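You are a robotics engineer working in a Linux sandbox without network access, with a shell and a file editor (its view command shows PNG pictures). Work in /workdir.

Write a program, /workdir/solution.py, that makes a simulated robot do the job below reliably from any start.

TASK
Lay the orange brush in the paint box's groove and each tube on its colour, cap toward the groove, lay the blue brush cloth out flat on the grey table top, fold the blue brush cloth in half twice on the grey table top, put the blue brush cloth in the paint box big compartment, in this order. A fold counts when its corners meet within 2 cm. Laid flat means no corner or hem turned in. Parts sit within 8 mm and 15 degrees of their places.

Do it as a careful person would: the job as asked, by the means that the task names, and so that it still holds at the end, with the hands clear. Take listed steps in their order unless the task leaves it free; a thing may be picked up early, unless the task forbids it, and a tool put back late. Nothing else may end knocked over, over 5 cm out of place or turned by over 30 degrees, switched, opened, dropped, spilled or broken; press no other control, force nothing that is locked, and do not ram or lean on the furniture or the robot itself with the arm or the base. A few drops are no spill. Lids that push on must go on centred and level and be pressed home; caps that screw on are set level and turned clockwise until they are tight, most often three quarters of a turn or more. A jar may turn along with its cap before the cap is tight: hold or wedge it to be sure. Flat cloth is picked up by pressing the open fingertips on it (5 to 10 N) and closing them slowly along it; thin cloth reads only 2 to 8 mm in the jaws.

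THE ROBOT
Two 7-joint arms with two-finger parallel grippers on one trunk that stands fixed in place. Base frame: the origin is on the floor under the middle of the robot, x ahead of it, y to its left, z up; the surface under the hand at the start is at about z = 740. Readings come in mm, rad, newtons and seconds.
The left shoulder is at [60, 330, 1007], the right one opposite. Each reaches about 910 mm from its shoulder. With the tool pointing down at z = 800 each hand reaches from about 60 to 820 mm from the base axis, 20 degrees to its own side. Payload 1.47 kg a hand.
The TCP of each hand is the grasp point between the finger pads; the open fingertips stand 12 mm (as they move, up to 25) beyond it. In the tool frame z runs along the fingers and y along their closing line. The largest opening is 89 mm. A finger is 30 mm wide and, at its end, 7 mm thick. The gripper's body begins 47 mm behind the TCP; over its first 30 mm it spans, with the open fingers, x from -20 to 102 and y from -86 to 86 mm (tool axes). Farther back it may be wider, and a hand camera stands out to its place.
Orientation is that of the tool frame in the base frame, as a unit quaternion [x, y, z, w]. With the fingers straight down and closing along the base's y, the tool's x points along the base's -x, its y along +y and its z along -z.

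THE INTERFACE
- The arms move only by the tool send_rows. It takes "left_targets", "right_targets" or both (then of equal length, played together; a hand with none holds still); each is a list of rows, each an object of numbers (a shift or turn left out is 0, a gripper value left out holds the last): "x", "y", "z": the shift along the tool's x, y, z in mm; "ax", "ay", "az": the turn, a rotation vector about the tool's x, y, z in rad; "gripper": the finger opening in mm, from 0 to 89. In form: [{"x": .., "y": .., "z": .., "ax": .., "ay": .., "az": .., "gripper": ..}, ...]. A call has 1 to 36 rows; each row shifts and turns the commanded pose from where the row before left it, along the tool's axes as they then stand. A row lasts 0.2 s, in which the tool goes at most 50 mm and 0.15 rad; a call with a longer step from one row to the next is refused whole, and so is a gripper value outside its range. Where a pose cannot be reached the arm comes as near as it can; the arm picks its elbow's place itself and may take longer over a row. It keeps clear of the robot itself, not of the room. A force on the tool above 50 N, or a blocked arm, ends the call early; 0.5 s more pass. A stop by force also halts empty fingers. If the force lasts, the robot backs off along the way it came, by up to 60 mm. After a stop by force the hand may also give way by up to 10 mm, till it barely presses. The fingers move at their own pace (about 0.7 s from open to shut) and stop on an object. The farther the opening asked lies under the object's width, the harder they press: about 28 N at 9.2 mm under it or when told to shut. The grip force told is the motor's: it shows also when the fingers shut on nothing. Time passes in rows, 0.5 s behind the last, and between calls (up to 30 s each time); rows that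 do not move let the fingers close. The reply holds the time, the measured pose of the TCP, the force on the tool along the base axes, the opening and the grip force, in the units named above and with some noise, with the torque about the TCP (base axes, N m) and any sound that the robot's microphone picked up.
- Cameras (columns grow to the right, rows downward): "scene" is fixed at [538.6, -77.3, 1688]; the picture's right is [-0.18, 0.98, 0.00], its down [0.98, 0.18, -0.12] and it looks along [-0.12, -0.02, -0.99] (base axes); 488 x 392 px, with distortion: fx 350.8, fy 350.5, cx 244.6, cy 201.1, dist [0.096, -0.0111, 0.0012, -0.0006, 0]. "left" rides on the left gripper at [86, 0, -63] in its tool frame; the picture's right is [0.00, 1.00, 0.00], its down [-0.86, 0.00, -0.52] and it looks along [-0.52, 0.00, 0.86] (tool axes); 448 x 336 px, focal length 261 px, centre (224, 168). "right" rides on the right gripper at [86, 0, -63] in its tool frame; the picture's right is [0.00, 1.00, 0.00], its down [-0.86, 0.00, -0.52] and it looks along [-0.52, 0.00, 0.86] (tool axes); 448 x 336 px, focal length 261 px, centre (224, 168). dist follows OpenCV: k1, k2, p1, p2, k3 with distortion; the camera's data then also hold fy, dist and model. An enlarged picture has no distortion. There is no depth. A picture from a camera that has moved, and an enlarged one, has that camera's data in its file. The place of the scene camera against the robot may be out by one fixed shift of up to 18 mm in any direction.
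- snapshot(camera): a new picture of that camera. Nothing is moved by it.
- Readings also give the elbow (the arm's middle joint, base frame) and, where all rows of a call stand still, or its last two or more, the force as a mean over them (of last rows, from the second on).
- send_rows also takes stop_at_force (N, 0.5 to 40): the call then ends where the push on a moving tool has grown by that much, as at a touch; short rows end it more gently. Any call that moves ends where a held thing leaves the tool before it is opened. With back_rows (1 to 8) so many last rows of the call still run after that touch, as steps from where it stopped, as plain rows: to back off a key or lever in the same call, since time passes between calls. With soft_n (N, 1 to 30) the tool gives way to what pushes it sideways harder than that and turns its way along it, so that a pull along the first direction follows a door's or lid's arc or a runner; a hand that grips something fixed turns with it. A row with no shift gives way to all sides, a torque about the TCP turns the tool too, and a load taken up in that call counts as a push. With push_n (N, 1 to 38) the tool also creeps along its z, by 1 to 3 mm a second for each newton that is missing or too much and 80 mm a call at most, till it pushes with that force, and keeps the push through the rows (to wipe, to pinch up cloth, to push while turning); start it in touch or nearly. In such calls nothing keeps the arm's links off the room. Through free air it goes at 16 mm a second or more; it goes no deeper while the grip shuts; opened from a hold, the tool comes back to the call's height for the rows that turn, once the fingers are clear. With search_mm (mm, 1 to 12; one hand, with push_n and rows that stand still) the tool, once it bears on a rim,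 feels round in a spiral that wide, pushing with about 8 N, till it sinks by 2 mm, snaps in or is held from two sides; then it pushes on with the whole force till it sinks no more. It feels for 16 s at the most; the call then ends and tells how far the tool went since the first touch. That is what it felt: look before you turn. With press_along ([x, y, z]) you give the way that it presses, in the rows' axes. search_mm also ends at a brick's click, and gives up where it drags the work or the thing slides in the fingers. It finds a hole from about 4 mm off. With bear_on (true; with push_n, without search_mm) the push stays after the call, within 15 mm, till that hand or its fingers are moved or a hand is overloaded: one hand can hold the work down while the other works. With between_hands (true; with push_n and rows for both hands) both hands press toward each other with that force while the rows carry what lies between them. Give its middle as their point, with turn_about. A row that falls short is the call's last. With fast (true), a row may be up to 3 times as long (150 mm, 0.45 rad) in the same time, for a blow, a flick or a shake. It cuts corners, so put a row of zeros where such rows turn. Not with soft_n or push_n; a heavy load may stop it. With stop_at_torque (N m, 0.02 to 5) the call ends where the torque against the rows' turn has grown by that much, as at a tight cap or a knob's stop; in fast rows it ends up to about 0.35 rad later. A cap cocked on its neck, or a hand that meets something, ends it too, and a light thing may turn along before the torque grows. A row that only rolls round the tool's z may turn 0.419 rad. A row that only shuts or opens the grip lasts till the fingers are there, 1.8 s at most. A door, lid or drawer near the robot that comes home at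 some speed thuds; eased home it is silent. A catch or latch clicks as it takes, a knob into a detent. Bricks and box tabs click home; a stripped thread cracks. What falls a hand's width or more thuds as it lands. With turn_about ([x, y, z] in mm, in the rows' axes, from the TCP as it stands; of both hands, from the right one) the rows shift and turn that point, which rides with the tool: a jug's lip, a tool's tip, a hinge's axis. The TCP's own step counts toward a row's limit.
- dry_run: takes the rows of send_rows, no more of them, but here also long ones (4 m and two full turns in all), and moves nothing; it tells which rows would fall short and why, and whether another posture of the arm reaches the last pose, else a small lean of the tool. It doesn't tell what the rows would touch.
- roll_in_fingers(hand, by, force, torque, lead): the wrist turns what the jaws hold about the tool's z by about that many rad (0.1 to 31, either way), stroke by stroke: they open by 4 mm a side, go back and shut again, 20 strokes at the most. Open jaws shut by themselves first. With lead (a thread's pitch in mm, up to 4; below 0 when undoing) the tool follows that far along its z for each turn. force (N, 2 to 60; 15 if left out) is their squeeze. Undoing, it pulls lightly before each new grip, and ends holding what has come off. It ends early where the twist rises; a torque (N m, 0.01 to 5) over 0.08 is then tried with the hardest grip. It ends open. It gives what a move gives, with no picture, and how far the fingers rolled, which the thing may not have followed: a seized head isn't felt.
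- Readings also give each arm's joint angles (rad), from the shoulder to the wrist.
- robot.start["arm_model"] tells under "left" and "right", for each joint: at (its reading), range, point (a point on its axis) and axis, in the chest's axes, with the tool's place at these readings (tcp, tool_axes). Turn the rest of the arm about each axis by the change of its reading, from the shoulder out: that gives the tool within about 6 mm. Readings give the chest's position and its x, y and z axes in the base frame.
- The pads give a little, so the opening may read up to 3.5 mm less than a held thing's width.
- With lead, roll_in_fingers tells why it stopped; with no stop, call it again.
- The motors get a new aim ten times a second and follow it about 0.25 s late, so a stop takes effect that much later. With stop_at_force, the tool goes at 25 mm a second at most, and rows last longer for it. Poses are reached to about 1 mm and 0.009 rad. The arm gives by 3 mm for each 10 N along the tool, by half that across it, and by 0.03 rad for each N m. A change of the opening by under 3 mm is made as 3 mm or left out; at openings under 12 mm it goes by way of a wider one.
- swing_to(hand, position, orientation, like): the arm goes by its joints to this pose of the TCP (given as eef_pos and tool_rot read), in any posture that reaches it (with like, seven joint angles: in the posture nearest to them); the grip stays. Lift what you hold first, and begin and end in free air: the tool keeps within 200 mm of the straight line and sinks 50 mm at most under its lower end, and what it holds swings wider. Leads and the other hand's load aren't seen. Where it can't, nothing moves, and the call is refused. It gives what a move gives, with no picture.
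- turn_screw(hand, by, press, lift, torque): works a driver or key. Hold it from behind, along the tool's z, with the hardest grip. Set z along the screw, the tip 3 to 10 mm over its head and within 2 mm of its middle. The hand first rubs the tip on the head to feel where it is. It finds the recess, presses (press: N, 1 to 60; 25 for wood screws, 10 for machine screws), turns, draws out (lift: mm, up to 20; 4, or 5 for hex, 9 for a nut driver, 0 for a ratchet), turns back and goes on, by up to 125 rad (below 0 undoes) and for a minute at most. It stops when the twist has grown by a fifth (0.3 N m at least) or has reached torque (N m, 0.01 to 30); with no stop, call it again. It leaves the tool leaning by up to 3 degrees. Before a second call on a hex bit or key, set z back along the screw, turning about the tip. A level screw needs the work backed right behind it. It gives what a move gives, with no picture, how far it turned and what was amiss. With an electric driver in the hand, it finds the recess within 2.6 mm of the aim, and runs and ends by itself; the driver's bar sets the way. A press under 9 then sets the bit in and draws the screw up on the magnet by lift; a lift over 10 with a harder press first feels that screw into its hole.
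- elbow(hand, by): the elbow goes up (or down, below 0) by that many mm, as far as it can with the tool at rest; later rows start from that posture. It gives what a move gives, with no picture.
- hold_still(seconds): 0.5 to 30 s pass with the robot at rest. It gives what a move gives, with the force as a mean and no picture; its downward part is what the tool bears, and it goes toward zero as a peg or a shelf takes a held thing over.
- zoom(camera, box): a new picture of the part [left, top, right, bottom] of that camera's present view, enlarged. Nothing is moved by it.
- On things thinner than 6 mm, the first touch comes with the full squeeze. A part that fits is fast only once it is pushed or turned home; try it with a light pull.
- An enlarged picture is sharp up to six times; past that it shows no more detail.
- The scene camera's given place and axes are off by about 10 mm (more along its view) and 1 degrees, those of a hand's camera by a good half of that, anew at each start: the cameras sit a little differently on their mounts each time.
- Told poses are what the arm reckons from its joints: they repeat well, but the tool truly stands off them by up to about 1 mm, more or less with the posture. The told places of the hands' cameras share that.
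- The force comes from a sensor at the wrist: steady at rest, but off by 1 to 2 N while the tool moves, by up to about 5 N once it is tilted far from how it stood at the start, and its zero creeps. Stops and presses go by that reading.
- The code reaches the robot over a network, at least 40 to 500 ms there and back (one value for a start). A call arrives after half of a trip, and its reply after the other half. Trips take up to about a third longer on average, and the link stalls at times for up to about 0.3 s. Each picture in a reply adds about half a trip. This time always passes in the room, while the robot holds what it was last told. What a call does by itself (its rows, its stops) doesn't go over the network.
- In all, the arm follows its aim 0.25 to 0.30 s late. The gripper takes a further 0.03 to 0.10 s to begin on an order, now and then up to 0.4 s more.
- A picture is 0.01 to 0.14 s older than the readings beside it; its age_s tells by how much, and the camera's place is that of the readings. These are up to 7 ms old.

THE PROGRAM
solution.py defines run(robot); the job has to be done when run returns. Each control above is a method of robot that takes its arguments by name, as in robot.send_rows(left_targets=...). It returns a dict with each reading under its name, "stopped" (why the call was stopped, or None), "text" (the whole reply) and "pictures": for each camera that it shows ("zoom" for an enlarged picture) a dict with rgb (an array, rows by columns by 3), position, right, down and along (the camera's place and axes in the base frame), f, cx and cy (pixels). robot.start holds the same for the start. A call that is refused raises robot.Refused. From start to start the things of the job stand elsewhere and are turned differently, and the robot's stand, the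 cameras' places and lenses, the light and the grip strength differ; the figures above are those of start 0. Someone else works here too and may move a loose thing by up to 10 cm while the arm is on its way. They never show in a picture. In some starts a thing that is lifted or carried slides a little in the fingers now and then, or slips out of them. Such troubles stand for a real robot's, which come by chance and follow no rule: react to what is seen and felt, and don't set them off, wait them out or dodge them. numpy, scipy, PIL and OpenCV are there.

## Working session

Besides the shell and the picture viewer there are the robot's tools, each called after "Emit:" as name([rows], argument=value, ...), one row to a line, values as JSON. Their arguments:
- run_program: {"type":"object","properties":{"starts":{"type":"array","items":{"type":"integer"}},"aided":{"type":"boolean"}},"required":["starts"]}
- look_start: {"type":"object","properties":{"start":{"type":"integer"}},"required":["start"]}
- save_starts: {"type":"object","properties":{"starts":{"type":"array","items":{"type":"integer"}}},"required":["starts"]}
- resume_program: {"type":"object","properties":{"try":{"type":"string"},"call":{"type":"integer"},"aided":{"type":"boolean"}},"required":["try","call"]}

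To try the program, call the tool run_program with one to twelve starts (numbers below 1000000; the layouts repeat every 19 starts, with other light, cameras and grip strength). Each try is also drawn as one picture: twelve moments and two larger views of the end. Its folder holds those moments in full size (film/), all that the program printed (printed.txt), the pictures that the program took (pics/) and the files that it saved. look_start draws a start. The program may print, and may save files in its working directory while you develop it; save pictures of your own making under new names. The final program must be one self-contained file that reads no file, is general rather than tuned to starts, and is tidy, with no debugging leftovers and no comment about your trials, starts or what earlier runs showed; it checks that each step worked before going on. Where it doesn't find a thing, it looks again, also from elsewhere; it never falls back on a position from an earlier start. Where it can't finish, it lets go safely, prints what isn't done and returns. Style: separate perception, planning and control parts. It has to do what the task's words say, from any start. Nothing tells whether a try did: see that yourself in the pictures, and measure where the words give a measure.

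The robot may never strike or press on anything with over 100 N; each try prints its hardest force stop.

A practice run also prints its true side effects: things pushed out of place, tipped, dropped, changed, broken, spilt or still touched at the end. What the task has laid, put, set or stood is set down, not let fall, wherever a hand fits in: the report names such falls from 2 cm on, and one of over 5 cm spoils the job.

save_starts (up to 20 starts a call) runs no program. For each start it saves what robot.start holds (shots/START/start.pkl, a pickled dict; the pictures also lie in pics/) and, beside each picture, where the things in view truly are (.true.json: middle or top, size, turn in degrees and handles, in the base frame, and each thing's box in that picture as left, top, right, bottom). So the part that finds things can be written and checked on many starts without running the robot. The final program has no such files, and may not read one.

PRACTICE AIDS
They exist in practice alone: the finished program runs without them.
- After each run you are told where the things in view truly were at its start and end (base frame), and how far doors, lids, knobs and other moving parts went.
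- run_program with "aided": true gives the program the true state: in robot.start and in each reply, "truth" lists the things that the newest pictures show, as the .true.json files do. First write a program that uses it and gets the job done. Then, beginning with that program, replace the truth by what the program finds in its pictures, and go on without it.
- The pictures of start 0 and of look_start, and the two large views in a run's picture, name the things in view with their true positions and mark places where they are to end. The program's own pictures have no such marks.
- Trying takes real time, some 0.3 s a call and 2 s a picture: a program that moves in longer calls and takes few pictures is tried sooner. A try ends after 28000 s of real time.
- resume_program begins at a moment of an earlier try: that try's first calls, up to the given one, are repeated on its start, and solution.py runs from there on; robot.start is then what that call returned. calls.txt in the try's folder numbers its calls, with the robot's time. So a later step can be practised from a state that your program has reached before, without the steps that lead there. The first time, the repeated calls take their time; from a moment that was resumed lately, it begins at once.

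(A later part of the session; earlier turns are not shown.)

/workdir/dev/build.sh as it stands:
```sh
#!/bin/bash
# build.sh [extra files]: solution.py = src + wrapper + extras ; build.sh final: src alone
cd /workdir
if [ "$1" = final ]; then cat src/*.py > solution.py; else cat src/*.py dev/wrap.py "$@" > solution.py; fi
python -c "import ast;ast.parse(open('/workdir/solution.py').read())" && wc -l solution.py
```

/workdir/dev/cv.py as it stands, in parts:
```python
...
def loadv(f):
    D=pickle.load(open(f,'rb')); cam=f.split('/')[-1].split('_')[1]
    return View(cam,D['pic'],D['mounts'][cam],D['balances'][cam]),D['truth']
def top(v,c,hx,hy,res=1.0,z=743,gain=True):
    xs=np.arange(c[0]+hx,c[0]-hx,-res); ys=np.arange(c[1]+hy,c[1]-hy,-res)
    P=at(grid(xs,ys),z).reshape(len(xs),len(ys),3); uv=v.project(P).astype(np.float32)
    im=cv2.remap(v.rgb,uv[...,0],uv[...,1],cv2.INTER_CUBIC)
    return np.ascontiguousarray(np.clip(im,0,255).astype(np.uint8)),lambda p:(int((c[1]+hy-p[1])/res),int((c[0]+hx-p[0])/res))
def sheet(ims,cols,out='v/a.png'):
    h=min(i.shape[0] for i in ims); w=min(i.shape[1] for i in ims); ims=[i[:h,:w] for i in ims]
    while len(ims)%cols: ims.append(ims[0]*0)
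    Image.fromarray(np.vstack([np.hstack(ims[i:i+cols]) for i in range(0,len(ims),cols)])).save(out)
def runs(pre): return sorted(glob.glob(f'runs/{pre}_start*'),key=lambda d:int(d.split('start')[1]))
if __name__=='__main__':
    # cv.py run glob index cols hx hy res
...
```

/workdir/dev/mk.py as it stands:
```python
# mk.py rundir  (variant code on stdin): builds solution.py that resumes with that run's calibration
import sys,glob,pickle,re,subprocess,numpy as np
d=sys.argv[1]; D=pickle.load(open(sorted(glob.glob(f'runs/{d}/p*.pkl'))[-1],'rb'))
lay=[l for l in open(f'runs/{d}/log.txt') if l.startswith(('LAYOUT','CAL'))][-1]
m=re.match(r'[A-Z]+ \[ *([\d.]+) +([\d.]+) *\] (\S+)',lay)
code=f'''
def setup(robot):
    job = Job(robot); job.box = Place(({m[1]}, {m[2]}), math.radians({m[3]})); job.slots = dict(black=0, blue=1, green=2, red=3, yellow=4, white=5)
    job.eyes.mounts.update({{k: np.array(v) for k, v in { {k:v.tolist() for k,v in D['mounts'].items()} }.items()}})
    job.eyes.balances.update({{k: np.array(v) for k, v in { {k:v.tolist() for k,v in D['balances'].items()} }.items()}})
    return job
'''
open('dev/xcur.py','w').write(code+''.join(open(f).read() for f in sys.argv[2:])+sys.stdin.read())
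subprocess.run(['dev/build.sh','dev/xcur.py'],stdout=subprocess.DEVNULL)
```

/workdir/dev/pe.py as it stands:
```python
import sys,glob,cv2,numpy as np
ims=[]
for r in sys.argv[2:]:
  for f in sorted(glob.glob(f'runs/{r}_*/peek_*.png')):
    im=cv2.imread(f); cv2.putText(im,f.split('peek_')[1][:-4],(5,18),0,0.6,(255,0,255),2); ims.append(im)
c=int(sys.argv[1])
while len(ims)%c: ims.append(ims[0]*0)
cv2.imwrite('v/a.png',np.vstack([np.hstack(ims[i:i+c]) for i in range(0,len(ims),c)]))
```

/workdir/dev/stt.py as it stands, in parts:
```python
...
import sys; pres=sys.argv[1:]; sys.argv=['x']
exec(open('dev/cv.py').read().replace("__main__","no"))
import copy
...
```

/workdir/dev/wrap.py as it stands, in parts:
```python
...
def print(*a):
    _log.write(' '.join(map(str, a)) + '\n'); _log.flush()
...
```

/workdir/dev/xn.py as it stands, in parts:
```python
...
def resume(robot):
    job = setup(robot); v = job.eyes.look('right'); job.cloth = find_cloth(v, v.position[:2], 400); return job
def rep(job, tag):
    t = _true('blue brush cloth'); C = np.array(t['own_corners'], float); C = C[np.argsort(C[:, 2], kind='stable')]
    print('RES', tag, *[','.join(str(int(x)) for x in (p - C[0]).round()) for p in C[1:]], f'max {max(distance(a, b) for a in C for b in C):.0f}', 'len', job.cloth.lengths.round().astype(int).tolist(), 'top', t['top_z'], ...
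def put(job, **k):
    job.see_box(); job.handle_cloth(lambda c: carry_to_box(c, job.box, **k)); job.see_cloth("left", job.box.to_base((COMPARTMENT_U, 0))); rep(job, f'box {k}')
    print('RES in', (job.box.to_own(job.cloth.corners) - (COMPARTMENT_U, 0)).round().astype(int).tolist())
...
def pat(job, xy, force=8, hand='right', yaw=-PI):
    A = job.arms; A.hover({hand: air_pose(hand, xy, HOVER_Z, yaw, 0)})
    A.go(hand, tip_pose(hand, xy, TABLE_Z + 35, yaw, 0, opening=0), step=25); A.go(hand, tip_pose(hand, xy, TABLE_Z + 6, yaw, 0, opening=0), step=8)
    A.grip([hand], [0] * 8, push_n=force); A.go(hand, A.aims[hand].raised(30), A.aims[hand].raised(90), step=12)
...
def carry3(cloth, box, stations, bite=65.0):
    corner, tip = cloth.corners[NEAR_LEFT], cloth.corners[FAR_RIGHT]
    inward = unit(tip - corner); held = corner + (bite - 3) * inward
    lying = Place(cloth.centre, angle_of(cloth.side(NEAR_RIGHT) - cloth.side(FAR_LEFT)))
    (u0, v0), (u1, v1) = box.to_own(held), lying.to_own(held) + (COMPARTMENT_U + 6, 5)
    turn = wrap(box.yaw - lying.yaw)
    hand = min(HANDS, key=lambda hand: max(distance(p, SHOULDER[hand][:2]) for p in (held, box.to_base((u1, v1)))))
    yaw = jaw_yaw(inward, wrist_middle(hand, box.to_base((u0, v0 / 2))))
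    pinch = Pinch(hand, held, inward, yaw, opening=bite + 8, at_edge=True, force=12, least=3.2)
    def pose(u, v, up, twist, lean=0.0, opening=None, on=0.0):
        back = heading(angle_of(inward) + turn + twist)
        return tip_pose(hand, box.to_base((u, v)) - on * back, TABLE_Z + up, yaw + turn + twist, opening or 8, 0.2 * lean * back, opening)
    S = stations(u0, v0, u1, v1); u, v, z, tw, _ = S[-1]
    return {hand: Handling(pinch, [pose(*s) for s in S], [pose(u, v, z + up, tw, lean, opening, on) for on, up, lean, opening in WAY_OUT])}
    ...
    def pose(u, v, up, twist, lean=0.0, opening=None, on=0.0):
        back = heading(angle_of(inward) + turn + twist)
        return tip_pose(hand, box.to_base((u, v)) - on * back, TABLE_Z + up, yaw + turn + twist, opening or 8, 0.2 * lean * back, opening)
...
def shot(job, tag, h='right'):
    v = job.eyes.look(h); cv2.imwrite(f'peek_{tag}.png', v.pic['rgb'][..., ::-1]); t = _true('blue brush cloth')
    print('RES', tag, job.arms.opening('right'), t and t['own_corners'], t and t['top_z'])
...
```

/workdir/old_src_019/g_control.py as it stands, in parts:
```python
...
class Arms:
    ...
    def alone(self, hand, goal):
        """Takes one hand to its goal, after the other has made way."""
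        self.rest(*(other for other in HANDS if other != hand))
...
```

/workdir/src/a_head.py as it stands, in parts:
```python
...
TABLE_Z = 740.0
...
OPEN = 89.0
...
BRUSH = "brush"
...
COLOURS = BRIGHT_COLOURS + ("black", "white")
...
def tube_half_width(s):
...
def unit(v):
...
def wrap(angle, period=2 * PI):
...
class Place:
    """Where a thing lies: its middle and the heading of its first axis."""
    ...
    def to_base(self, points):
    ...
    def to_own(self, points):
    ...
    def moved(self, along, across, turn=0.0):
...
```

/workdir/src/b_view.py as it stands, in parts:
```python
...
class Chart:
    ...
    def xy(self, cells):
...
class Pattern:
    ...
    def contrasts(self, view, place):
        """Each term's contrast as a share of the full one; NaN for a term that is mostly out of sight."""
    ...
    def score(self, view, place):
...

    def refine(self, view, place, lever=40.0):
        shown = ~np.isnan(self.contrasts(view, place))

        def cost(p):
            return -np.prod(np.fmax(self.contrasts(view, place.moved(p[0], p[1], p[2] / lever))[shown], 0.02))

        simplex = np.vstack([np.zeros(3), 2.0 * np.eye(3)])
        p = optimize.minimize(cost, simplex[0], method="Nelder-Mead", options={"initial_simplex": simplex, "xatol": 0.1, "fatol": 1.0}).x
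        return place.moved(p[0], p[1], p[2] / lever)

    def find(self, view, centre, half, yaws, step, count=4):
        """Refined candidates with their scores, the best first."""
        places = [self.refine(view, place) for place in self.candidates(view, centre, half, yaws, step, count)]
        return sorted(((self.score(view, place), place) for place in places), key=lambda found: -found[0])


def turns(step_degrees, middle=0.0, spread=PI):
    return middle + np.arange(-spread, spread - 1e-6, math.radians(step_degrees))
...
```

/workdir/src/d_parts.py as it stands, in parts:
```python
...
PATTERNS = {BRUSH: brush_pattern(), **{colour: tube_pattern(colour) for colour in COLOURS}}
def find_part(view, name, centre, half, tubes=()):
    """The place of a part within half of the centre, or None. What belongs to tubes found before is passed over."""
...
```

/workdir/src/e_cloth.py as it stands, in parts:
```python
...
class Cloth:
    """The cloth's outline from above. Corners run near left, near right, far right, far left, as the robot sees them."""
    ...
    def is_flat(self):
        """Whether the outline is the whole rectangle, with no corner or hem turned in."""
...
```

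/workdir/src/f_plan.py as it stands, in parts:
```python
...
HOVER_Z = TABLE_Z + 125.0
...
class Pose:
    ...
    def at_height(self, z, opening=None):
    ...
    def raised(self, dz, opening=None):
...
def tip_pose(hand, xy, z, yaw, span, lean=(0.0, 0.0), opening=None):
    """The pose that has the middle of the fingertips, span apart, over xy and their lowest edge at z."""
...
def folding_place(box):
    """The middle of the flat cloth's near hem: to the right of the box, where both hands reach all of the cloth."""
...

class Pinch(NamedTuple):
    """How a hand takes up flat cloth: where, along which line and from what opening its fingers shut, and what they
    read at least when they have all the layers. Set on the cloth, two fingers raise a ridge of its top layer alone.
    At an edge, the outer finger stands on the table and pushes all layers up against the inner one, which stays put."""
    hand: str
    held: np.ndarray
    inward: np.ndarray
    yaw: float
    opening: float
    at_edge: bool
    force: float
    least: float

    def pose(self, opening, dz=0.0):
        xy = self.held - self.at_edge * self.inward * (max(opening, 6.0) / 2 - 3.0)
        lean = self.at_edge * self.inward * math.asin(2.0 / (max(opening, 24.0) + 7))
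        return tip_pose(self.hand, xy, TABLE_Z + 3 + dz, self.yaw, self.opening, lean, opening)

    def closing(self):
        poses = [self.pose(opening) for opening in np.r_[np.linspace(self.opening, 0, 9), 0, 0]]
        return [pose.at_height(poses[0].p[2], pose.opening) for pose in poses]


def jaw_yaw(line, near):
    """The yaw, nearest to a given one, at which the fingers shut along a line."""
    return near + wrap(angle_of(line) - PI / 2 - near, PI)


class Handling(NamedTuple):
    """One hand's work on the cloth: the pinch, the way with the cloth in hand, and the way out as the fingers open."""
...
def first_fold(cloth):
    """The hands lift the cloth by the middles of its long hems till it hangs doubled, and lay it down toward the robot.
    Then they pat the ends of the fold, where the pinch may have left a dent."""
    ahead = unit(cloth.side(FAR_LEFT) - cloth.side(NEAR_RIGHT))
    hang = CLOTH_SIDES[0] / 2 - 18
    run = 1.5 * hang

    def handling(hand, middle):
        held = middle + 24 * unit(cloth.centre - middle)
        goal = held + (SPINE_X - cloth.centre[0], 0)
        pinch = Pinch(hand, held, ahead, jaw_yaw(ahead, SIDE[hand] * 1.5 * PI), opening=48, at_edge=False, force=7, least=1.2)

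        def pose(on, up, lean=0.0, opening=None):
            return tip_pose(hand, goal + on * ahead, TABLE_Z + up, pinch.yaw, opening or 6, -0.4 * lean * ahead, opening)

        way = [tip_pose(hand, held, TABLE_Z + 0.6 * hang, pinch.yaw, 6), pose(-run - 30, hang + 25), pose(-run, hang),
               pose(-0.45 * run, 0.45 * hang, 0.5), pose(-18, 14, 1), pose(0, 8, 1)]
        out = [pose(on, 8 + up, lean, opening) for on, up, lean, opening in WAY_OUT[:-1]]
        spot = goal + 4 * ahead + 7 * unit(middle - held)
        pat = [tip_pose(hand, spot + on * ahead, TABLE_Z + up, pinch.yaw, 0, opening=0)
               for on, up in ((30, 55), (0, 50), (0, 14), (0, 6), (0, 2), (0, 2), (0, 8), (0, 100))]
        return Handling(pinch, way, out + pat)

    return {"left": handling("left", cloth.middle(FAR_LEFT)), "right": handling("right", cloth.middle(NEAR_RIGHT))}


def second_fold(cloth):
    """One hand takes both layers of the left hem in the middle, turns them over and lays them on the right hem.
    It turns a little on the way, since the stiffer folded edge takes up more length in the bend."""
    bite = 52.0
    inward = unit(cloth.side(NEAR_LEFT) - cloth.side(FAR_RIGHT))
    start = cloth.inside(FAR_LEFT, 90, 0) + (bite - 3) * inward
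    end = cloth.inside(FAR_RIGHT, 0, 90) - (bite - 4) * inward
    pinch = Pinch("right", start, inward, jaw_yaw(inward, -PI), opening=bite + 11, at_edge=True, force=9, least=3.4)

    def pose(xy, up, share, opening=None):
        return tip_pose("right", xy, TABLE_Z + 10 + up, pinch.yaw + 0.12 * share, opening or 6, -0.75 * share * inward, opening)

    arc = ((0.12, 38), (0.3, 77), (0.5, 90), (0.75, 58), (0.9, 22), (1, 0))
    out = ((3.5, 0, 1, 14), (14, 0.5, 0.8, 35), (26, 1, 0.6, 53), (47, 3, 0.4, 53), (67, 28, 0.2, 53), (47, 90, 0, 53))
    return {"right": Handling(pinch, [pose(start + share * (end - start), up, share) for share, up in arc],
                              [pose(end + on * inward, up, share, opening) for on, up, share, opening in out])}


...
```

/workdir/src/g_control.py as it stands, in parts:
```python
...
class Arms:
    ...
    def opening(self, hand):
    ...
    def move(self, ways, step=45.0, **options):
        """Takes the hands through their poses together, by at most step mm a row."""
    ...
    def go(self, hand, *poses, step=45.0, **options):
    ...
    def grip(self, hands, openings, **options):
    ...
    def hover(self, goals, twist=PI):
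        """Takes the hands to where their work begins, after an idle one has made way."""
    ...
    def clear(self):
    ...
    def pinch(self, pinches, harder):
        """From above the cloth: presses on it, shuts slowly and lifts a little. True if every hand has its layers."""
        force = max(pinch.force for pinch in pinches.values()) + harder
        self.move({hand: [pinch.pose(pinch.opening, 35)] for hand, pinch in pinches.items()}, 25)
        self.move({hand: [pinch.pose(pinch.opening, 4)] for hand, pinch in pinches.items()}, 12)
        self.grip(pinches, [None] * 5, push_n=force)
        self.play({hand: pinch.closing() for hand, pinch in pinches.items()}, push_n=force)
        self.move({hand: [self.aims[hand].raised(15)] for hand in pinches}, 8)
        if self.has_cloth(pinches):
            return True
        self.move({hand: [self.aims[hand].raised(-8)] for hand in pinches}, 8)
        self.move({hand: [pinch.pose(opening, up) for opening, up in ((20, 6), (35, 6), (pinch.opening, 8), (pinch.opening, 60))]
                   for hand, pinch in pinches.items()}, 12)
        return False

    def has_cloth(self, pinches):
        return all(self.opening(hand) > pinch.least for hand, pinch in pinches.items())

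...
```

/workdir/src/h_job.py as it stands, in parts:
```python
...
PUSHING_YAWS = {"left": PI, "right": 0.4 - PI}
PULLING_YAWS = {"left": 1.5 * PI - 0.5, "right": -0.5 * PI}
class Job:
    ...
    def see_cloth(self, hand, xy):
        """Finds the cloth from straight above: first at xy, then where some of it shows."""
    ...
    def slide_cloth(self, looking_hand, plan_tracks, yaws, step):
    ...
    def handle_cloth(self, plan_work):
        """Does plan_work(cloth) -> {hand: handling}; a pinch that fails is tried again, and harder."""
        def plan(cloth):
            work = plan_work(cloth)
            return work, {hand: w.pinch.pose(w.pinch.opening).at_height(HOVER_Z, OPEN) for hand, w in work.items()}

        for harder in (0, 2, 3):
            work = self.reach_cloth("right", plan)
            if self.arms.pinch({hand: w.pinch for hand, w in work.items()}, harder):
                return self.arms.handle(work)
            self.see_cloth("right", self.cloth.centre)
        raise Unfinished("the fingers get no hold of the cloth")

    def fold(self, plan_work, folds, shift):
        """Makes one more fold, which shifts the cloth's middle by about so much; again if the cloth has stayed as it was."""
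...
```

View /workdir/v/a.png

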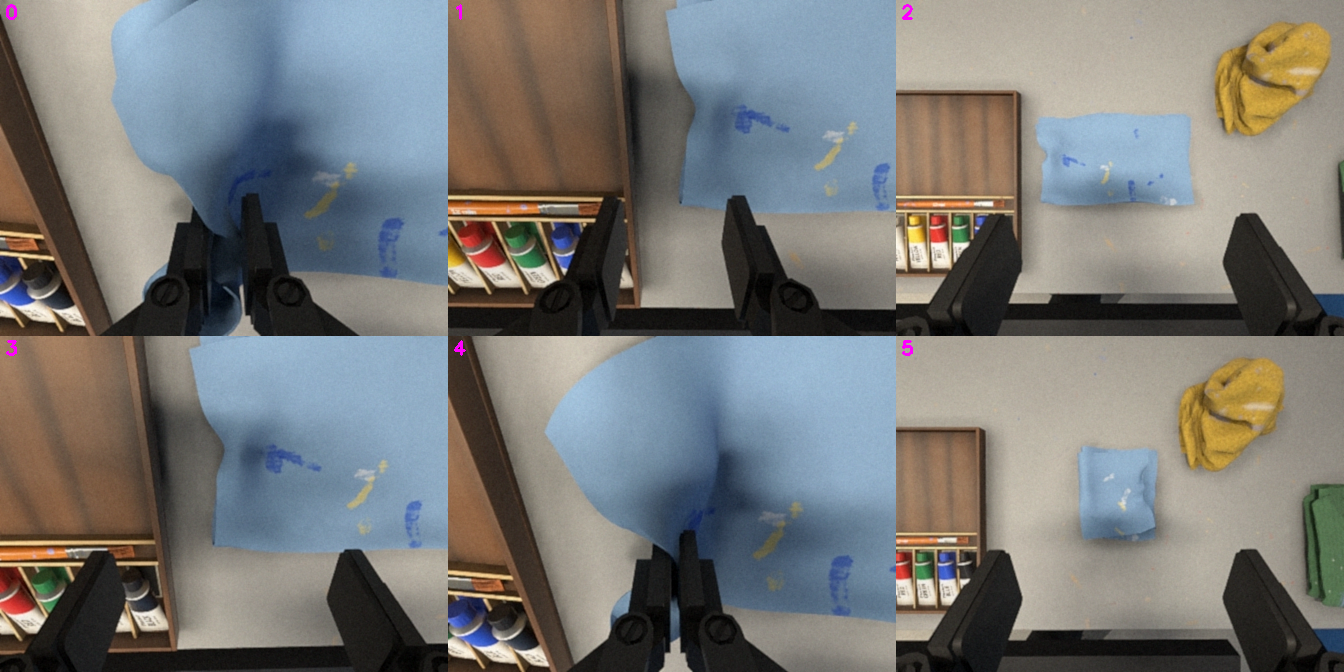

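```bash
cd /workdir && python dev/mk.py 048_start328 dev/xn.py <<'EOF'
def experiment(robot):
    job = setup(robot); A = job.arms
    cloth = Cloth.__new__(Cloth); cloth.corners = np.array([[388, -6], [390, -306], [573, -300], [565, 6]], float); cloth.centre = cloth.corners.mean(0)
    p = second_fold(cloth)['right'].pinch
    A.move({'right': [A.aims['right'].raised(15)]}, 8)
    A.move({'right': [A.aims['right'].raised(-8)]}, 8)
    A.move({'right': [p.pose(opening, up) for opening, up in ((20, 6), (35, 6), (p.opening, 8), (p.opening, 60))]}, 12); shot(job, '0')
    spot = p.held - 22 * p.inward
    A.go('right', *[tip_pose('right', spot, TABLE_Z + up, p.yaw, 0, opening=0) for up in (55, 55, 55, 50, 14, 6, 2, 2, 8, 60)], step=12)
    A.grip(['right'], [89, 89, 89]); shot(job, '1')
    job.see_cloth('right', cloth.centre); shot(job, '2')
    w = second_fold(job.cloth)['right']
    A.hover({'right': w.pinch.pose(w.pinch.opening).at_height(HOVER_Z, OPEN)}, twist=0.9)
    A.pinch({'right': w.pinch}, 0); shot(job, '3')
    A.go('right', *w.way[:2], step=14); shot(job, '4')
    A.go('right', *w.way[2:], step=14); A.go('right', *w.out, step=12)
    job.see_cloth('right', cloth.centre - (0, 70)); shot(job, '5'); rep(job, 'f2 {}')
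EOF
```

```text
(no output)
```

Emit:
resume_program(try="048_start328", call=160, aided=true)

```text
start 328: the program ran to its end; ended at 426 s after 24 calls; force stops 0; side effects: none; picture: runs/052_start328/film.png
truly, at the start (base frame, mm): white small tube middle [548.0, 246.0, 754.0], turned -90.0 degrees; yellow small tube middle [444.0, 114.0, 754.0], turned 90.0 degrees; red small tube middle [548.0, 114.0, 754.0], turned 90.0 degrees; green small tube middle [444.0, 246.0, 754.0], turned -90.0 degrees; blue small tube middle [496.0, 114.0, 754.0], turned 90.0 degrees; black small tube middle [496.0, 246.0, 754.0], turned -90.0 degrees; orange brush middle [589.0, 180.0, 752.0], turned -90.0 degrees; blue brush cloth middle [746.0, 185.0, 745.0], its own corners [[542.0, 306.0, 762.0], [589.0, 16.0, 757.0], [943.0, 65.0, 741.0], [894.0, 364.0, 741.0]], 100% lying open; grey table top top [572.0, -270.0, 740.0], turned 90.0 degrees; paint box big compartment top [512.0, 180.0, 746.0], turned -90.0 degrees; canvas key middle [493.0, 419.0, 759.0], turned -180.0 degrees; canvas key middle [441.0, 419.0, 759.0], turned -180.0 degrees; canvas key middle [389.0, 419.0, 759.0], turned -180.0 degrees; paint box middle [438.0, 180.0, 753.0], turned -90.0 degrees; key rest middle [415.0, 455.0, 748.0], turned -90.0 degrees; canvas key middle [337.0, 419.0, 759.0], turned -180.0 degrees
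truly, at the end (base frame, mm): white small tube middle [323.0, 286.0, 754.0], turned -3.0 degrees; yellow small tube middle [324.0, 244.0, 754.0], turned -1.0 degrees; red small tube middle [324.0, 202.0, 754.0], turned 0.0 degrees; green small tube middle [324.0, 159.0, 754.0], turned 0.0 degrees; blue small tube middle [323.0, 115.0, 754.0], turned 1.0 degrees; black small tube middle [324.0, 76.0, 754.0], turned 4.0 degrees; orange brush middle [398.0, 179.0, 752.0], turned -90.0 degrees; blue brush cloth middle [489.0, -223.0, 745.0], its own corners [[579.0, -287.0, 746.0], [572.0, -295.0, 741.0], [574.0, -295.0, 743.0], [572.0, -298.0, 744.0]], 28% lying open; grey table top top [572.0, -270.0, 740.0], turned 90.0 degrees; paint box big compartment top [512.0, 180.0, 746.0], turned -90.0 degrees; canvas key middle [337.0, 499.0, 759.0], turned 180.0 degrees; canvas key middle [389.0, 499.0, 759.0], turned 180.0 degrees; canvas key middle [441.0, 499.0, 759.0], turned 180.0 degrees; canvas key middle [337.0, 419.0, 759.0], turned -180.0 degrees; canvas key middle [389.0, 419.0, 759.0], turned -180.0 degrees; key rest middle [415.0, 455.0, 748.0], turned -90.0 degrees
```

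```bash
cd /workdir && grep -E 'RES|CRASH' runs/052_start328/log.txt; python dev/pe.py 3 052
```

```text
RES 0 62.4 [[564.0, 7.0, 741.0], [572.0, -294.0, 741.0], [574.0, -294.0, 743.0], [558.0, 6.0, 743.0]] 766.0
RES 1 88.8 [[567.0, 6.0, 741.0], [572.0, -295.0, 741.0], [574.0, -295.0, 743.0], [565.0, 5.0, 743.0]] 759.0
RES 2 88.8 [[567.0, 6.0, 741.0], [572.0, -295.0, 741.0], [574.0, -295.0, 743.0], [565.0, 5.0, 743.0]] 759.0
RES 3 6.4 [[551.0, 3.0, 741.0], [572.0, -295.0, 741.0], [574.0, -295.0, 743.0], [548.0, 1.0, 745.0]] 774.0
RES 4 6.0 [[537.0, -58.0, 813.0], [572.0, -295.0, 741.0], [574.0, -295.0, 743.0], [537.0, -56.0, 825.0]] 861.0
RES 5 88.8 [[579.0, -287.0, 746.0], [572.0, -295.0, 741.0], [574.0, -295.0, 743.0], [572.0, -298.0, 744.0]] 773.0
RES f2 {} 2,0,2 0,-3,3 7,8,5 max 13 len [151, 190, 156, 178] top 773.0 0.28
```

View /workdir/v/a.png

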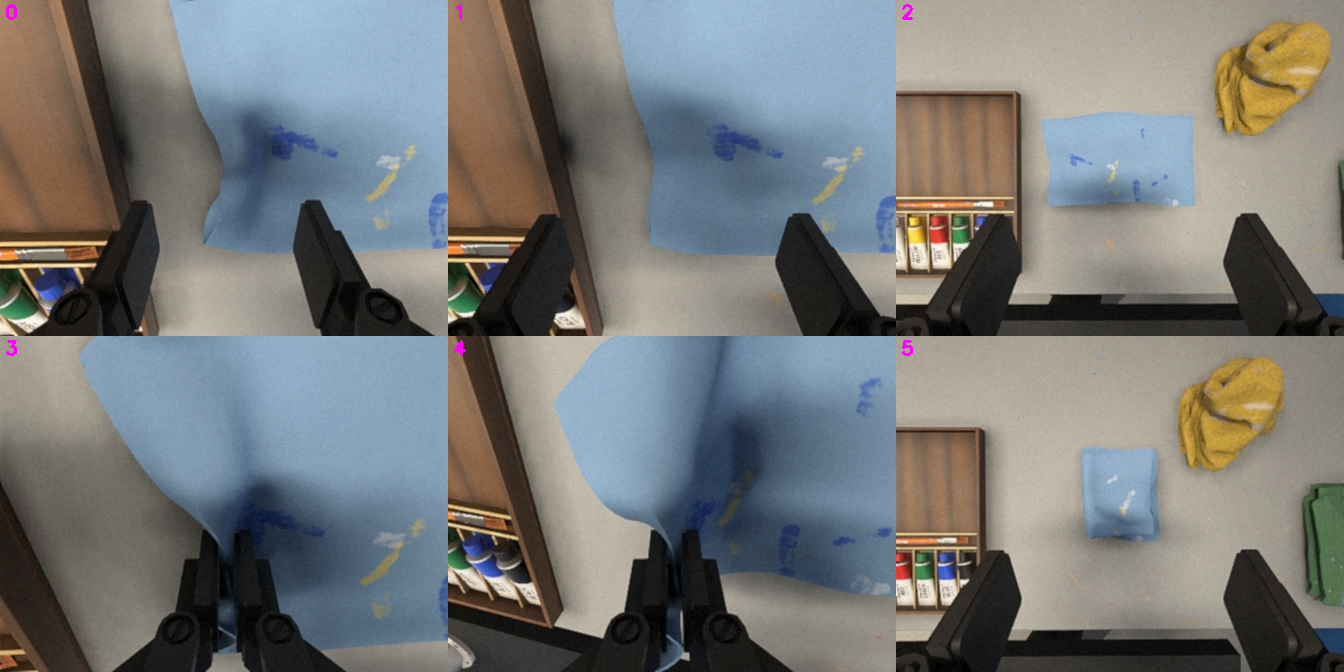

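```bash
cd /workdir && python - <<'EOF'
p='src/f_plan.py'
s=open(p).read()
old=s[s.index("class Pinch(NamedTuple):"):s.index("def jaw_yaw(")]
new='''def pat(hand, xy, yaw):
    """The shut fingers come down on a pucker of the cloth, and go up again."""
    return [tip_pose(hand, xy, TABLE_Z + up, yaw, 0, opening=0) for up in (55, 55, 50, 14, 6, 2, 2, 8, 100)]


class Pinch(NamedTuple):
    """How a hand takes up flat cloth: where, along which line and from what opening its fingers shut, and between what
    limits they read when they have all the layers evenly. Set on the cloth, two fingers raise a ridge of its top layer
    alone. At an edge, the outer finger stands on the table and pushes all layers against the inner one, which stays put."""
    hand: str
    held: np.ndarray
    inward: np.ndarray
    yaw: float
    opening: float
    at_edge: bool
    force: float
    reads: tuple

    def middle(self, opening):
        return self.held - self.at_edge * self.inward * (max(opening, 6.0) / 2 - 3.0)

    def pose(self, opening, dz=0.0):
        lean = self.at_edge * self.inward * math.asin(2.0 / (max(opening, 24.0) + 7))
        return tip_pose(self.hand, self.middle(opening), TABLE_Z + 3 + dz, self.yaw, self.opening, lean, opening)

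    def closing(self):
        poses = [self.pose(opening) for opening in np.r_[np.linspace(self.opening, 0, 9), 0, 0]]
        return [pose.at_height(poses[0].p[2], pose.opening) for pose in poses]

    def undoing(self):
        poses = [self.pose(opening, up) for opening, up in ((20, 6), (35, 6), (self.opening, 8), (self.opening, 60))]
        return poses + pat(self.hand, self.middle(0.8 * self.opening), self.yaw)


'''
s=s.replace(old,new)
s=s.replace("force=7, least=1.2)","force=7, reads=(1.2, OPEN))").replace("force=9, least=3.4)","force=9, reads=(3.0, 9.0))").replace("force=12, least=3.2)","force=12, reads=(3.2, OPEN))")
old=s[s.index("        spot = goal + 4 * ahead + 7"):s.index('    return {"left": handling("left"')]
s=s.replace(old,"        return Handling(pinch, way, out + pat(hand, goal + 4 * ahead + 7 * unit(middle - held), pinch.yaw))\n\n")
open(p,'w').write(s)
p='src/g_control.py'
s=open(p).read()
s=s.replace("""        self.move({hand: [pinch.pose(opening, up) for opening, up in ((20, 6), (35, 6), (pinch.opening, 8), (pinch.opening, 60))]
                   for hand, pinch in pinches.items()}, 12)
""","""        self.move({hand: pinch.undoing() for hand, pinch in pinches.items()}, 12)
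""")
s=s.replace("return all(self.opening(hand) > pinch.least for hand, pinch in pinches.items())","return all(pinch.reads[0] < self.opening(hand) < pinch.reads[1] for hand, pinch in pinches.items())")
s=s.rstrip('\n')+'\n\n\n'
open(p,'w').write(s)
p='src/h_job.py'
s=open(p).read()
s=s.replace("for harder in (0, 2, 3):","for harder in range(4):")
s=s.lstrip('\n')
open(p,'w').write(s)
EOF
sed -i 's/least=3.2/reads=(3.2, OPEN)/' dev/xn.py
grep -h -B3 -A6 'not still' runs/048_start327/log.txt | cut -c1-170; grep -B3 -A22 'unconfirmed' runs/048_start324/log.txt | grep -E 'LAYOUT|NOTE|STOP|take|lay' | cut -c1-200; for r in runs/0[34]?_start*; do grep -h PINCH $r/log.txt 2>/dev/null | awk '{printf "%s ", $4} END{if (NR==4) print ""; else if (NR>0) print "?"}'; done | grep -v '?' | awk '{print $3}' | sort -n | tr '\n' ' '
```

```text
CLOTH [[559, 372], [540, 44], [897, 6], [925, 310]] len [328.9 358.3 305.8 370.8] gaps [38.1  2.5  3.4  3.4] area 0.963 True
[21] t=65.5 move/travel/hover l [676.2, 306.3, 865.1] F=[-0.1, 0.1, -0.1] o=88.7 j=[-0.4  0.7  0.6] r [689.5, 73.8, 866.2] F=[-0.2, 0.3, 0.3] o=88.7 j=[0.5 1.  0.2]
[22] PIC left reach_cloth-slide_cloth-uncover
NOTE not still there left
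[23] t=70.8 move/travel/rest r [329.1, -560.1, 1000.2] F=[-0.2, -0.1, 0.0] o=88.7 j=[-0.3 -0.4 -0.4]
[24] t=73.6 move/travel/look_down l [638.9, 182.1, 1162.0] F=[0.1, -0.4, -0.1] o=88.7 j=[-0.4  0.   0.7]
[25] PIC left see_cloth-reach_cloth-slide_cloth
CLOTH [[559, 364], [539, 42], [897, 6], [925, 310]] len [322.9 359.8 305.8 369.8] gaps [14.5  2.6  3.   2.8] area 0.971 True
[26] t=78.8 move/travel/hover l [676.6, 301.6, 865.0] F=[0.5, -0.2, 0.0] o=88.7 j=[-0.4  0.7  0.6] r [689.2, 72.5, 866.3] F=[-0.1, -0.3, 0.3] o=88.7 j=[0.5 1.  0.2]
[27] t=80.4 move/slide/slide_cloth l [677.0, 300.6, 799.3] F=[0.2, -0.5, 0.0] o=0.0 j=[-0.4  0.8  0.5] r [686.7, 70.5, 802.6] F=[-0.2, -0.4, -0.2] o=0.0 j=[0.5 1.1 0.2]
LAYOUT [437.1 179.8] 0.0 red:[548,114],90 blue:[325,116],2 green:[444,246],-90 yellow:[444,114],90 black:[324,81],5 white:[324,285],-2 brush:[398,178],-90
NOTE unconfirmed black
[92] PIC left see_box-see_layout-stow_parts
LAYOUT [437.  179.9] 0.1 red:[548,114],90 blue:[325,117],3 green:[444,247],-90 yellow:[444,113],91 black:[324,76],5 white:[324,285],-2 brush:[398,179],-91
[95] t=255.4 move/go/take l [443.3, 128.7, 795.7] F=[0.5, -0.3, -0.5] o=40.5 j=[-0.1  0.2  0.5]
[96] t=257.3 move/go/take l [443.3, 129.3, 776.9] F=[0.2, -0.5, -0.5] o=40.5 j=[-0.   0.3  0.5]
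[97] t=259.0 grip/take/transfer l [443.1, 129.3, 776.9] F=[0.2, -0.5, -0.3] o=29.9 j=[-0.   0.3  0.5]
[98] t=260.6 move/go/take l [443.1, 129.5, 808.8] F=[0.2, -0.6, -1.4] o=29.9 j=[-0.1  0.2  0.5]
[99] t=264.1 move/go/lay l [339.4, 244.3, 808.6] F=[0.6, -0.7, -1.0] o=29.9 j=[-0.1 -0.3  0.4]
[100] t=266.1 move/go/lay l [339.5, 244.2, 784.1] F=[0.5, -0.6, -0.9] o=29.9 j=[-0.1 -0.2  0.4]
[101] t=267.6 grip/let_go/lay l [339.5, 244.2, 784.2] F=[0.5, -0.5, -0.7] o=34.0 j=[-0.1 -0.2  0.4]
[104] PIC left see_box-see_layout-stow_parts
LAYOUT [437.2 179.9] 0.0 red:[548,114],90 blue:[325,116],2 green:[444,246],-90 yellow:[324,243],-1 black:[324,81],6 white:[324,285],-2 brush:[398,179],-90
[107] t=284.8 move/go/take l [377.7, 83.5, 803.7] F=[0.2, -0.4, -0.5] o=29.7 j=[-0.2  0.1  0.8]
[108] t=287.4 move/go/take l [378.0, 82.9, 787.5] F=[0.5, -0.3, -0.4] o=29.7 j=[-0.2  0.2  0.8]
[109] t=289.2 grip/take/transfer l [379.3, 82.8, 789.2] F=[0.5, -0.1, 2.4] o=9.2 j=[-0.2  0.2  0.8]
   STOP stopped in row 3 (left hand): the held thing left the tool; the commanded pose is now the measured one
5.3 5.5 5.6 5.9 5.9 5.9 5.9 5.9 5.9 5.9 6.0 6.0 6.0 6.0 6.0 6.0 6.0 6.1 6.1 6.1 6.1 6.1 6.1 6.1 6.3 6.3 6.4 6.4 6.4 6.4 6.4 6.4 6.4 6.4 6.4 6.4 6.5 6.5 6.5 6.5 6.5 6.5 6.5 6.5 6.8 6.9 7.3 10.4 11.2 11.2 11.6 11.7 11.8 
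```

```bash
cd /workdir && grep -E 'LAYOUT|NOTE|STOP' runs/048_start324/log.txt | sed -E 's/(red|green|yellow|white|brush):[^ ]+ ?//g' | cut -c1-120; grep -h -o 'black:[^ ]*' runs/048_start32[5-9]/log.txt runs/048_start33?/log.txt | uniq | tr '\n' ' '; for r in runs/0[34]?_start*; do grep -h PINCH $r/log.txt 2>/dev/null | awk -v r=$r '{a[NR]=$4} END{if (NR>=3 && a[3]>8) print r, a[3]}'; done; ls runs/048_start324/*.pkl | sed 's/.*\/p//' | grep see_layout | cut -c1-3 | tr '\n' ' '
```

```text
LAYOUT [437.  180.1] 0.0 blue:[496,114],91 black:[496,247],-90 
LAYOUT [437.1 180. ] 0.0 blue:[496,114],91 black:[496,247],-90 
LAYOUT [437.  179.8] 0.1 blue:[496,114],90 black:[324,76],5 
LAYOUT [437.3 179.9] 0.1 blue:[496,114],90 black:[324,76],6 
LAYOUT [437.1 179.8] 0.0 blue:[325,116],2 black:[324,81],5 
NOTE unconfirmed black
LAYOUT [437.  179.9] 0.1 blue:[325,117],3 black:[324,76],5 
LAYOUT [437.2 179.9] 0.0 blue:[325,116],2 black:[324,81],6 
   STOP stopped in row 3 (left hand): the held thing left the tool; the commanded pose is now the measured one
LAYOUT [437.3 179.9] 0.0 blue:[325,116],3 black:[323,76],5 
LAYOUT [437.3 179.8] 0.1 blue:[325,116],3 black:[324,75],5 
LAYOUT [437.1 180.3] 0.2 blue:[325,117],3 black:[323,76],6 
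LAYOUT [437.  179.6] 0.0 blue:[325,116],3 black:[323,75],5 
black:[496,247],-90 black:[496,247],-89 black:[326,75],3 black:[326,76],3 black:[326,77],4 black:[326,76],4 black:[326,75],3 black:[326,76],4 black:[494,298],-90 black:[495,297],-90 black:[325,124],5 black:[325,125],6 black:[325,125],5 black:[325,125],6 black:[325,125],5 black:[496,247],-91 black:[495,247],-90 black:[326,74],6 black:[326,75],6 black:[326,75],5 black:[326,74],5 black:[495,246],-90 black:[324,75],5 black:[324,76],5 black:[324,75],4 black:[324,76],5 black:[324,75],4 black:[324,76],5 black:[496,247],-90 black:[325,75],4 black:[325,75],3 black:[325,74],3 black:[325,75],4 black:[324,75],4 black:[325,75],4 black:[496,247],-89 black:[495,246],-91 black:[324,75],5 black:[324,76],7 black:[324,76],6 black:[324,75],6 black:[324,76],6 black:[324,75],6 black:[324,75],5 black:[498,298],-89 black:[497,298],-89 black:[329,124],6 black:[330,125],6 black:[329,124],5 black:[329,124],4 black:[329,125],5 black:[329,124],5 runs/036_start3 11.8
runs/039_start0 11.2
runs/039_start5 11.2
runs/043_start312 10.4
runs/044_start315 11.6
runs/044_start316 11.7
runs/048_start328 13.3
037 049 061 076 088 092 104 113 125 137 196 
```

```bash
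cd /workdir && cat > dev/t.py <<'EOF'
import sys; sys.argv=['x']
exec(open('dev/cv.py').read().replace("__main__","no"))
ims=[]
for k in ('076','088','104','125'):
    v,T=loadv(glob.glob(f'runs/048_start324/p{k}*.pkl')[0])
    im,px=top(v,np.array([328,92.]),70,55,0.33,z=756)
    F=PATTERNS['black'].find(v,np.array([437,180.]),230,turns(7.5),2.0,count=8)
    for sc,p in F[:3]: print(k,round(sc,3),p.xy.round(1),round(math.degrees(wrap(p.yaw))),PATTERNS['black'].contrasts(v,p).round(2))
    for y in (74,75,76,77,78,79,80,81,82):
        p=Place((324,y),math.radians(5)); print('   ',y,round(PATTERNS['black'].score(v,p),3),PATTERNS['black'].contrasts(v,p).round(2)) if k=='088' else None
    p=F[0][1]; s=np.arange(-53,54,2.)
    for sg in (1,-1):
        for q in p.to_base(np.c_[s,sg*tube_half_width(s)]): cv2.circle(im,px(q),1,(255,0,255),-1)
    ims.append(im)
sheet(ims,4)
EOF
python dev/t.py
```

```text
076 0.796 [324.   76.3] 6 [1.45 1.96 1.64 3.42]
076 0.286 [272.   73.8] -178 [1.31 1.   0.48 2.16]
076 0.16 [218.7 177.2] -87 [0.94 0.41 1.2  0.82]
088 0.645 [323.6  81.1] 5 [0.97 2.01 1.46 3.14]
088 0.16 [326.3 105.1] -22 [0.39 0.87 0.74 2.41]
088 0.139 [442.3 245.8] -93 [1.37 1.27 0.19 2.56]
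    74 0.635 [0.91 1.91 1.62 3.09]
    75 0.767 [1.31 1.96 1.62 3.26]
    76 0.769 [1.32 1.99 1.62 3.28]
    77 0.697 [1.06 2.04 1.59 3.19]
    78 0.5 [0.65 2.08 1.51 3.07]
    79 0.478 [0.62 2.09 1.47 2.94]
    80 0.581 [0.82 2.11 1.44 2.84]
    81 0.634 [0.94 2.12 1.44 2.77]
    82 0.454 [0.59 2.12 1.44 2.67]
104 0.628 [323.7  80.8] 6 [0.91 2.06 1.48 3.27]
104 0.218 [324.   89.4] -7 [0.28 1.45 1.39 3.14]
104 0.152 [327.4 106.2] -26 [0.33 0.94 0.8  2.33]
125 0.831 [323.4  75.2] 5 [1.72 1.92 1.64 3.32]
125 0.19 [325.8 104.9] -21 [0.41 0.94 0.83 2.22]
125 0.166 [442.7 246.1] -93 [1.32 1.25 0.23 2.27]
```

View /workdir/v/a.png

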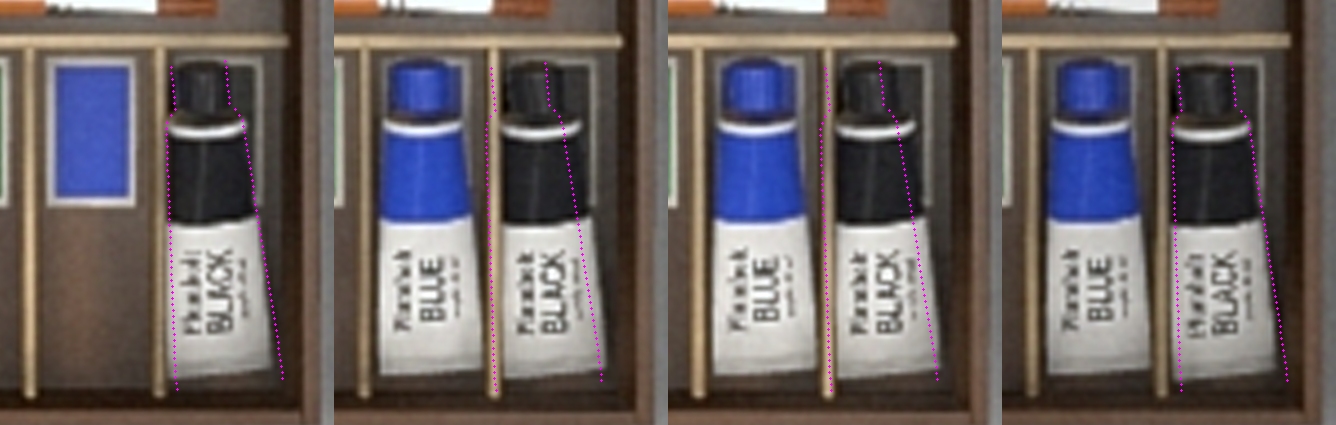

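```bash
cd /workdir && cat > dev/ev.py <<'EOF'
import sys; A=sys.argv[1:]; sys.argv=['x']
exec(open('dev/cv.py').read().replace("__main__","no"))
import time
fs=[f for r in A for f in sorted(glob.glob(f'runs/{r}_start*/p*_left_see_box-see_layout*.pkl'))][::3]
E=[];miss=0;t0=time.time();n=0
for f in fs:
    v,T=loadv(f)
    if not T: continue
    n+=1; c=[t for t in T if t['name']=='paint box big compartment'][0]; c=np.array(c['top'][:2] if 'top' in c else c['centre'][:2])-(74,0)
    P={}
    for name in COLOURS+(BRUSH,):
        t=[t for t in T if t['name']==('orange brush' if name==BRUSH else name+' small tube')]
        p=find_part(v,name,c,230,[q for o,q in P.items() if BRUSH not in (name,o)])
        if p: P[name]=p
        if not t: continue
        if not p: miss+=1; continue
        e=p.to_own(t[0]['centre'][:2]); E.append(e)
        if abs(e[1])>3 or abs(e[0])>4.5: print(f[5:25],name,e.round(1))
E=np.array(E); print(n,'views',len(E),'miss',miss,'rms',np.sqrt((E**2).mean(0)).round(2),'s/view',round((time.time()-t0)/n,1))
EOF
python dev/ev.py 044 042 & 
python - <<'EOF'
import time; time.sleep(3)
p='/workdir/src/b_view.py'
s=open(p).read()
old=s[s.index("    def refine(self"):s.index("    def find(self")]
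new='''    def refine(self, view, place, lever=40.0):
        """The best place near a given one. A line beside the thing can pass for its edge, so places beside are tried too."""
        shown = ~np.isnan(self.contrasts(view, place))

        def cost(p):
            return -np.prod(np.fmax(self.contrasts(view, place.moved(p[0], p[1], p[2] / lever))[shown], 0.02))

        def descend(p):
            simplex = p + np.vstack([np.zeros(3), 2.0 * np.eye(3)])
            return optimize.minimize(cost, p, method="Nelder-Mead", options={"initial_simplex": simplex, "xatol": 0.1, "fatol": 1.0}).x

        p = descend(np.zeros(3))
        aside = min(range(-6, 7), key=lambda aside: cost(p + (0, aside, 0)))
        p = descend(p + (0, aside, 0)) if aside else p
        return place.moved(p[0], p[1], p[2] / lever)

'''
open(p,'w').write(s.replace(old,new))
EOF
python dev/ev.py 044 042 > /tmp/new.txt; wait; echo NEW; cat /tmp/new.txt; python dev/t.py | grep -v '^  ' | awk '!s[$1]++'
```

```text
31 views 217 miss 0 rms [0.94 0.88] s/view 5.4
NEW
31 views 217 miss 0 rms [0.94 0.88] s/view 5.8
076 0.796 [324.   76.3] 6 [1.45 1.96 1.64 3.42]
088 0.776 [323.9  75.7] 6 [1.36 1.95 1.62 3.39]
104 0.806 [324.   75.7] 6 [1.5  1.98 1.64 3.39]
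125 0.831 [323.4  75.2] 5 [1.72 1.92 1.64 3.32]
```

```bash
cd /workdir && grep -E 'PIC right see_cloth-lay_flat' runs/048_start326/log.txt; python dev/mk.py 048_start326 dev/xn.py <<'EOF'
def experiment(robot):
    job = resume(robot); goal = folding_place(job.box)
    job.slide_cloth("right", tracks_to_smooth, PUSHING_YAWS, 15)
    job.see_cloth("right", job.cloth.centre + (80, 0)); shot(job, '0'); print('RES flat', job.cloth.is_flat())
    job.slide_cloth("left", partial(tracks_to_spread, goal=goal), PULLING_YAWS, 20)
    print('RES flat', job.see_cloth("right", goal + (180, 0)).is_flat()); shot(job, '1')
    job.fold(first_fold, 1, (30, 0)); shot(job, '2')
    job.fold(second_fold, 2, (0, -70)); rep(job, 'f2 {}'); shot(job, '3')
    job.arms.clear()
EOF
```

```text
[134] PIC right see_cloth-lay_flat
```

Emit:
resume_program(try="048_start326", call=134, aided=true)

```text
start 326: the program ran to its end; ended at 396 s after 28 calls; force stops 0; side effects: none; picture: runs/053_start326/film.png
truly, at the start (base frame, mm): white small tube middle [548.0, 296.0, 754.0], turned -90.0 degrees; yellow small tube middle [444.0, 164.0, 754.0], turned 90.0 degrees; red small tube middle [548.0, 165.0, 754.0], turned 90.0 degrees; green small tube middle [444.0, 296.0, 754.0], turned -90.0 degrees; blue small tube middle [496.0, 164.0, 754.0], turned 90.0 degrees; black small tube middle [496.0, 296.0, 754.0], turned -90.0 degrees; orange brush middle [589.0, 231.0, 752.0], turned -90.0 degrees; blue brush cloth middle [763.0, 214.0, 745.0], its own corners [[576.0, 348.0, 747.0], [597.0, 60.0, 741.0], [928.0, 82.0, 741.0], [923.0, 381.0, 741.0]], 99% lying open; grey table top top [573.0, -220.0, 740.0], turned 90.0 degrees; paint box big compartment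 top [512.0, 230.0, 746.0], turned -90.0 degrees; canvas key middle [493.0, 469.0, 759.0], turned -180.0 degrees; canvas key middle [441.0, 469.0, 759.0], turned -180.0 degrees; canvas key middle [389.0, 469.0, 759.0], turned -180.0 degrees; key rest middle [415.0, 505.0, 748.0], turned -90.0 degrees; canvas key middle [493.0, 549.0, 759.0], turned -180.0 degrees; canvas key middle [441.0, 549.0, 759.0], turned -180.0 degrees
truly, at the end (base frame, mm): white small tube middle [322.0, 335.0, 754.0], turned -3.0 degrees; yellow small tube middle [322.0, 294.0, 754.0], turned 1.0 degrees; red small tube middle [324.0, 251.0, 754.0], turned 0.0 degrees; green small tube middle [325.0, 210.0, 754.0], turned 2.0 degrees; blue small tube middle [323.0, 162.0, 754.0], turned -1.0 degrees; black small tube middle [326.0, 124.0, 754.0], turned 5.0 degrees; orange brush middle [397.0, 228.0, 752.0], turned -90.0 degrees; blue brush cloth middle [470.0, -105.0, 741.0], its own corners [[284.0, 48.0, 741.0], [284.0, -250.0, 741.0], [646.0, -252.0, 741.0], [646.0, 49.0, 741.0]], 100% lying open; grey table top top [573.0, -220.0, 740.0], turned 90.0 degrees; paint box big compartment top [512.0, 230.0, 746.0], turned -90.0 degrees; canvas key middle [337.0, 549.0, 759.0], turned -180.0 degrees; canvas key middle [389.0, 549.0, 759.0], turned -180.0 degrees; canvas key middle [337.0, 469.0, 759.0], turned -180.0 degrees; canvas key middle [389.0, 469.0, 759.0], turned -180.0 degrees; canvas key middle [441.0, 549.0, 759.0], turned -180.0 degrees; key rest middle [415.0, 505.0, 748.0], turned -90.0 degrees
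```

```bash
cd /workdir && grep -E 'RES|CRASH|NOTE|STOP|SHORT|PINCH' runs/053_start326/log.txt; python dev/pe.py 4 053
```

```text
RES 0 88.9 [[363.0, 49.0, 741.0], [360.0, -253.0, 741.0], [722.0, -253.0, 741.0], [724.0, 46.0, 741.0]] 745.0
RES flat True
RES flat True
RES 1 88.9 [[284.0, 48.0, 741.0], [284.0, -250.0, 741.0], [646.0, -252.0, 741.0], [646.0, 49.0, 741.0]] 744.0
CRASH Traceback (most recent call last):
```

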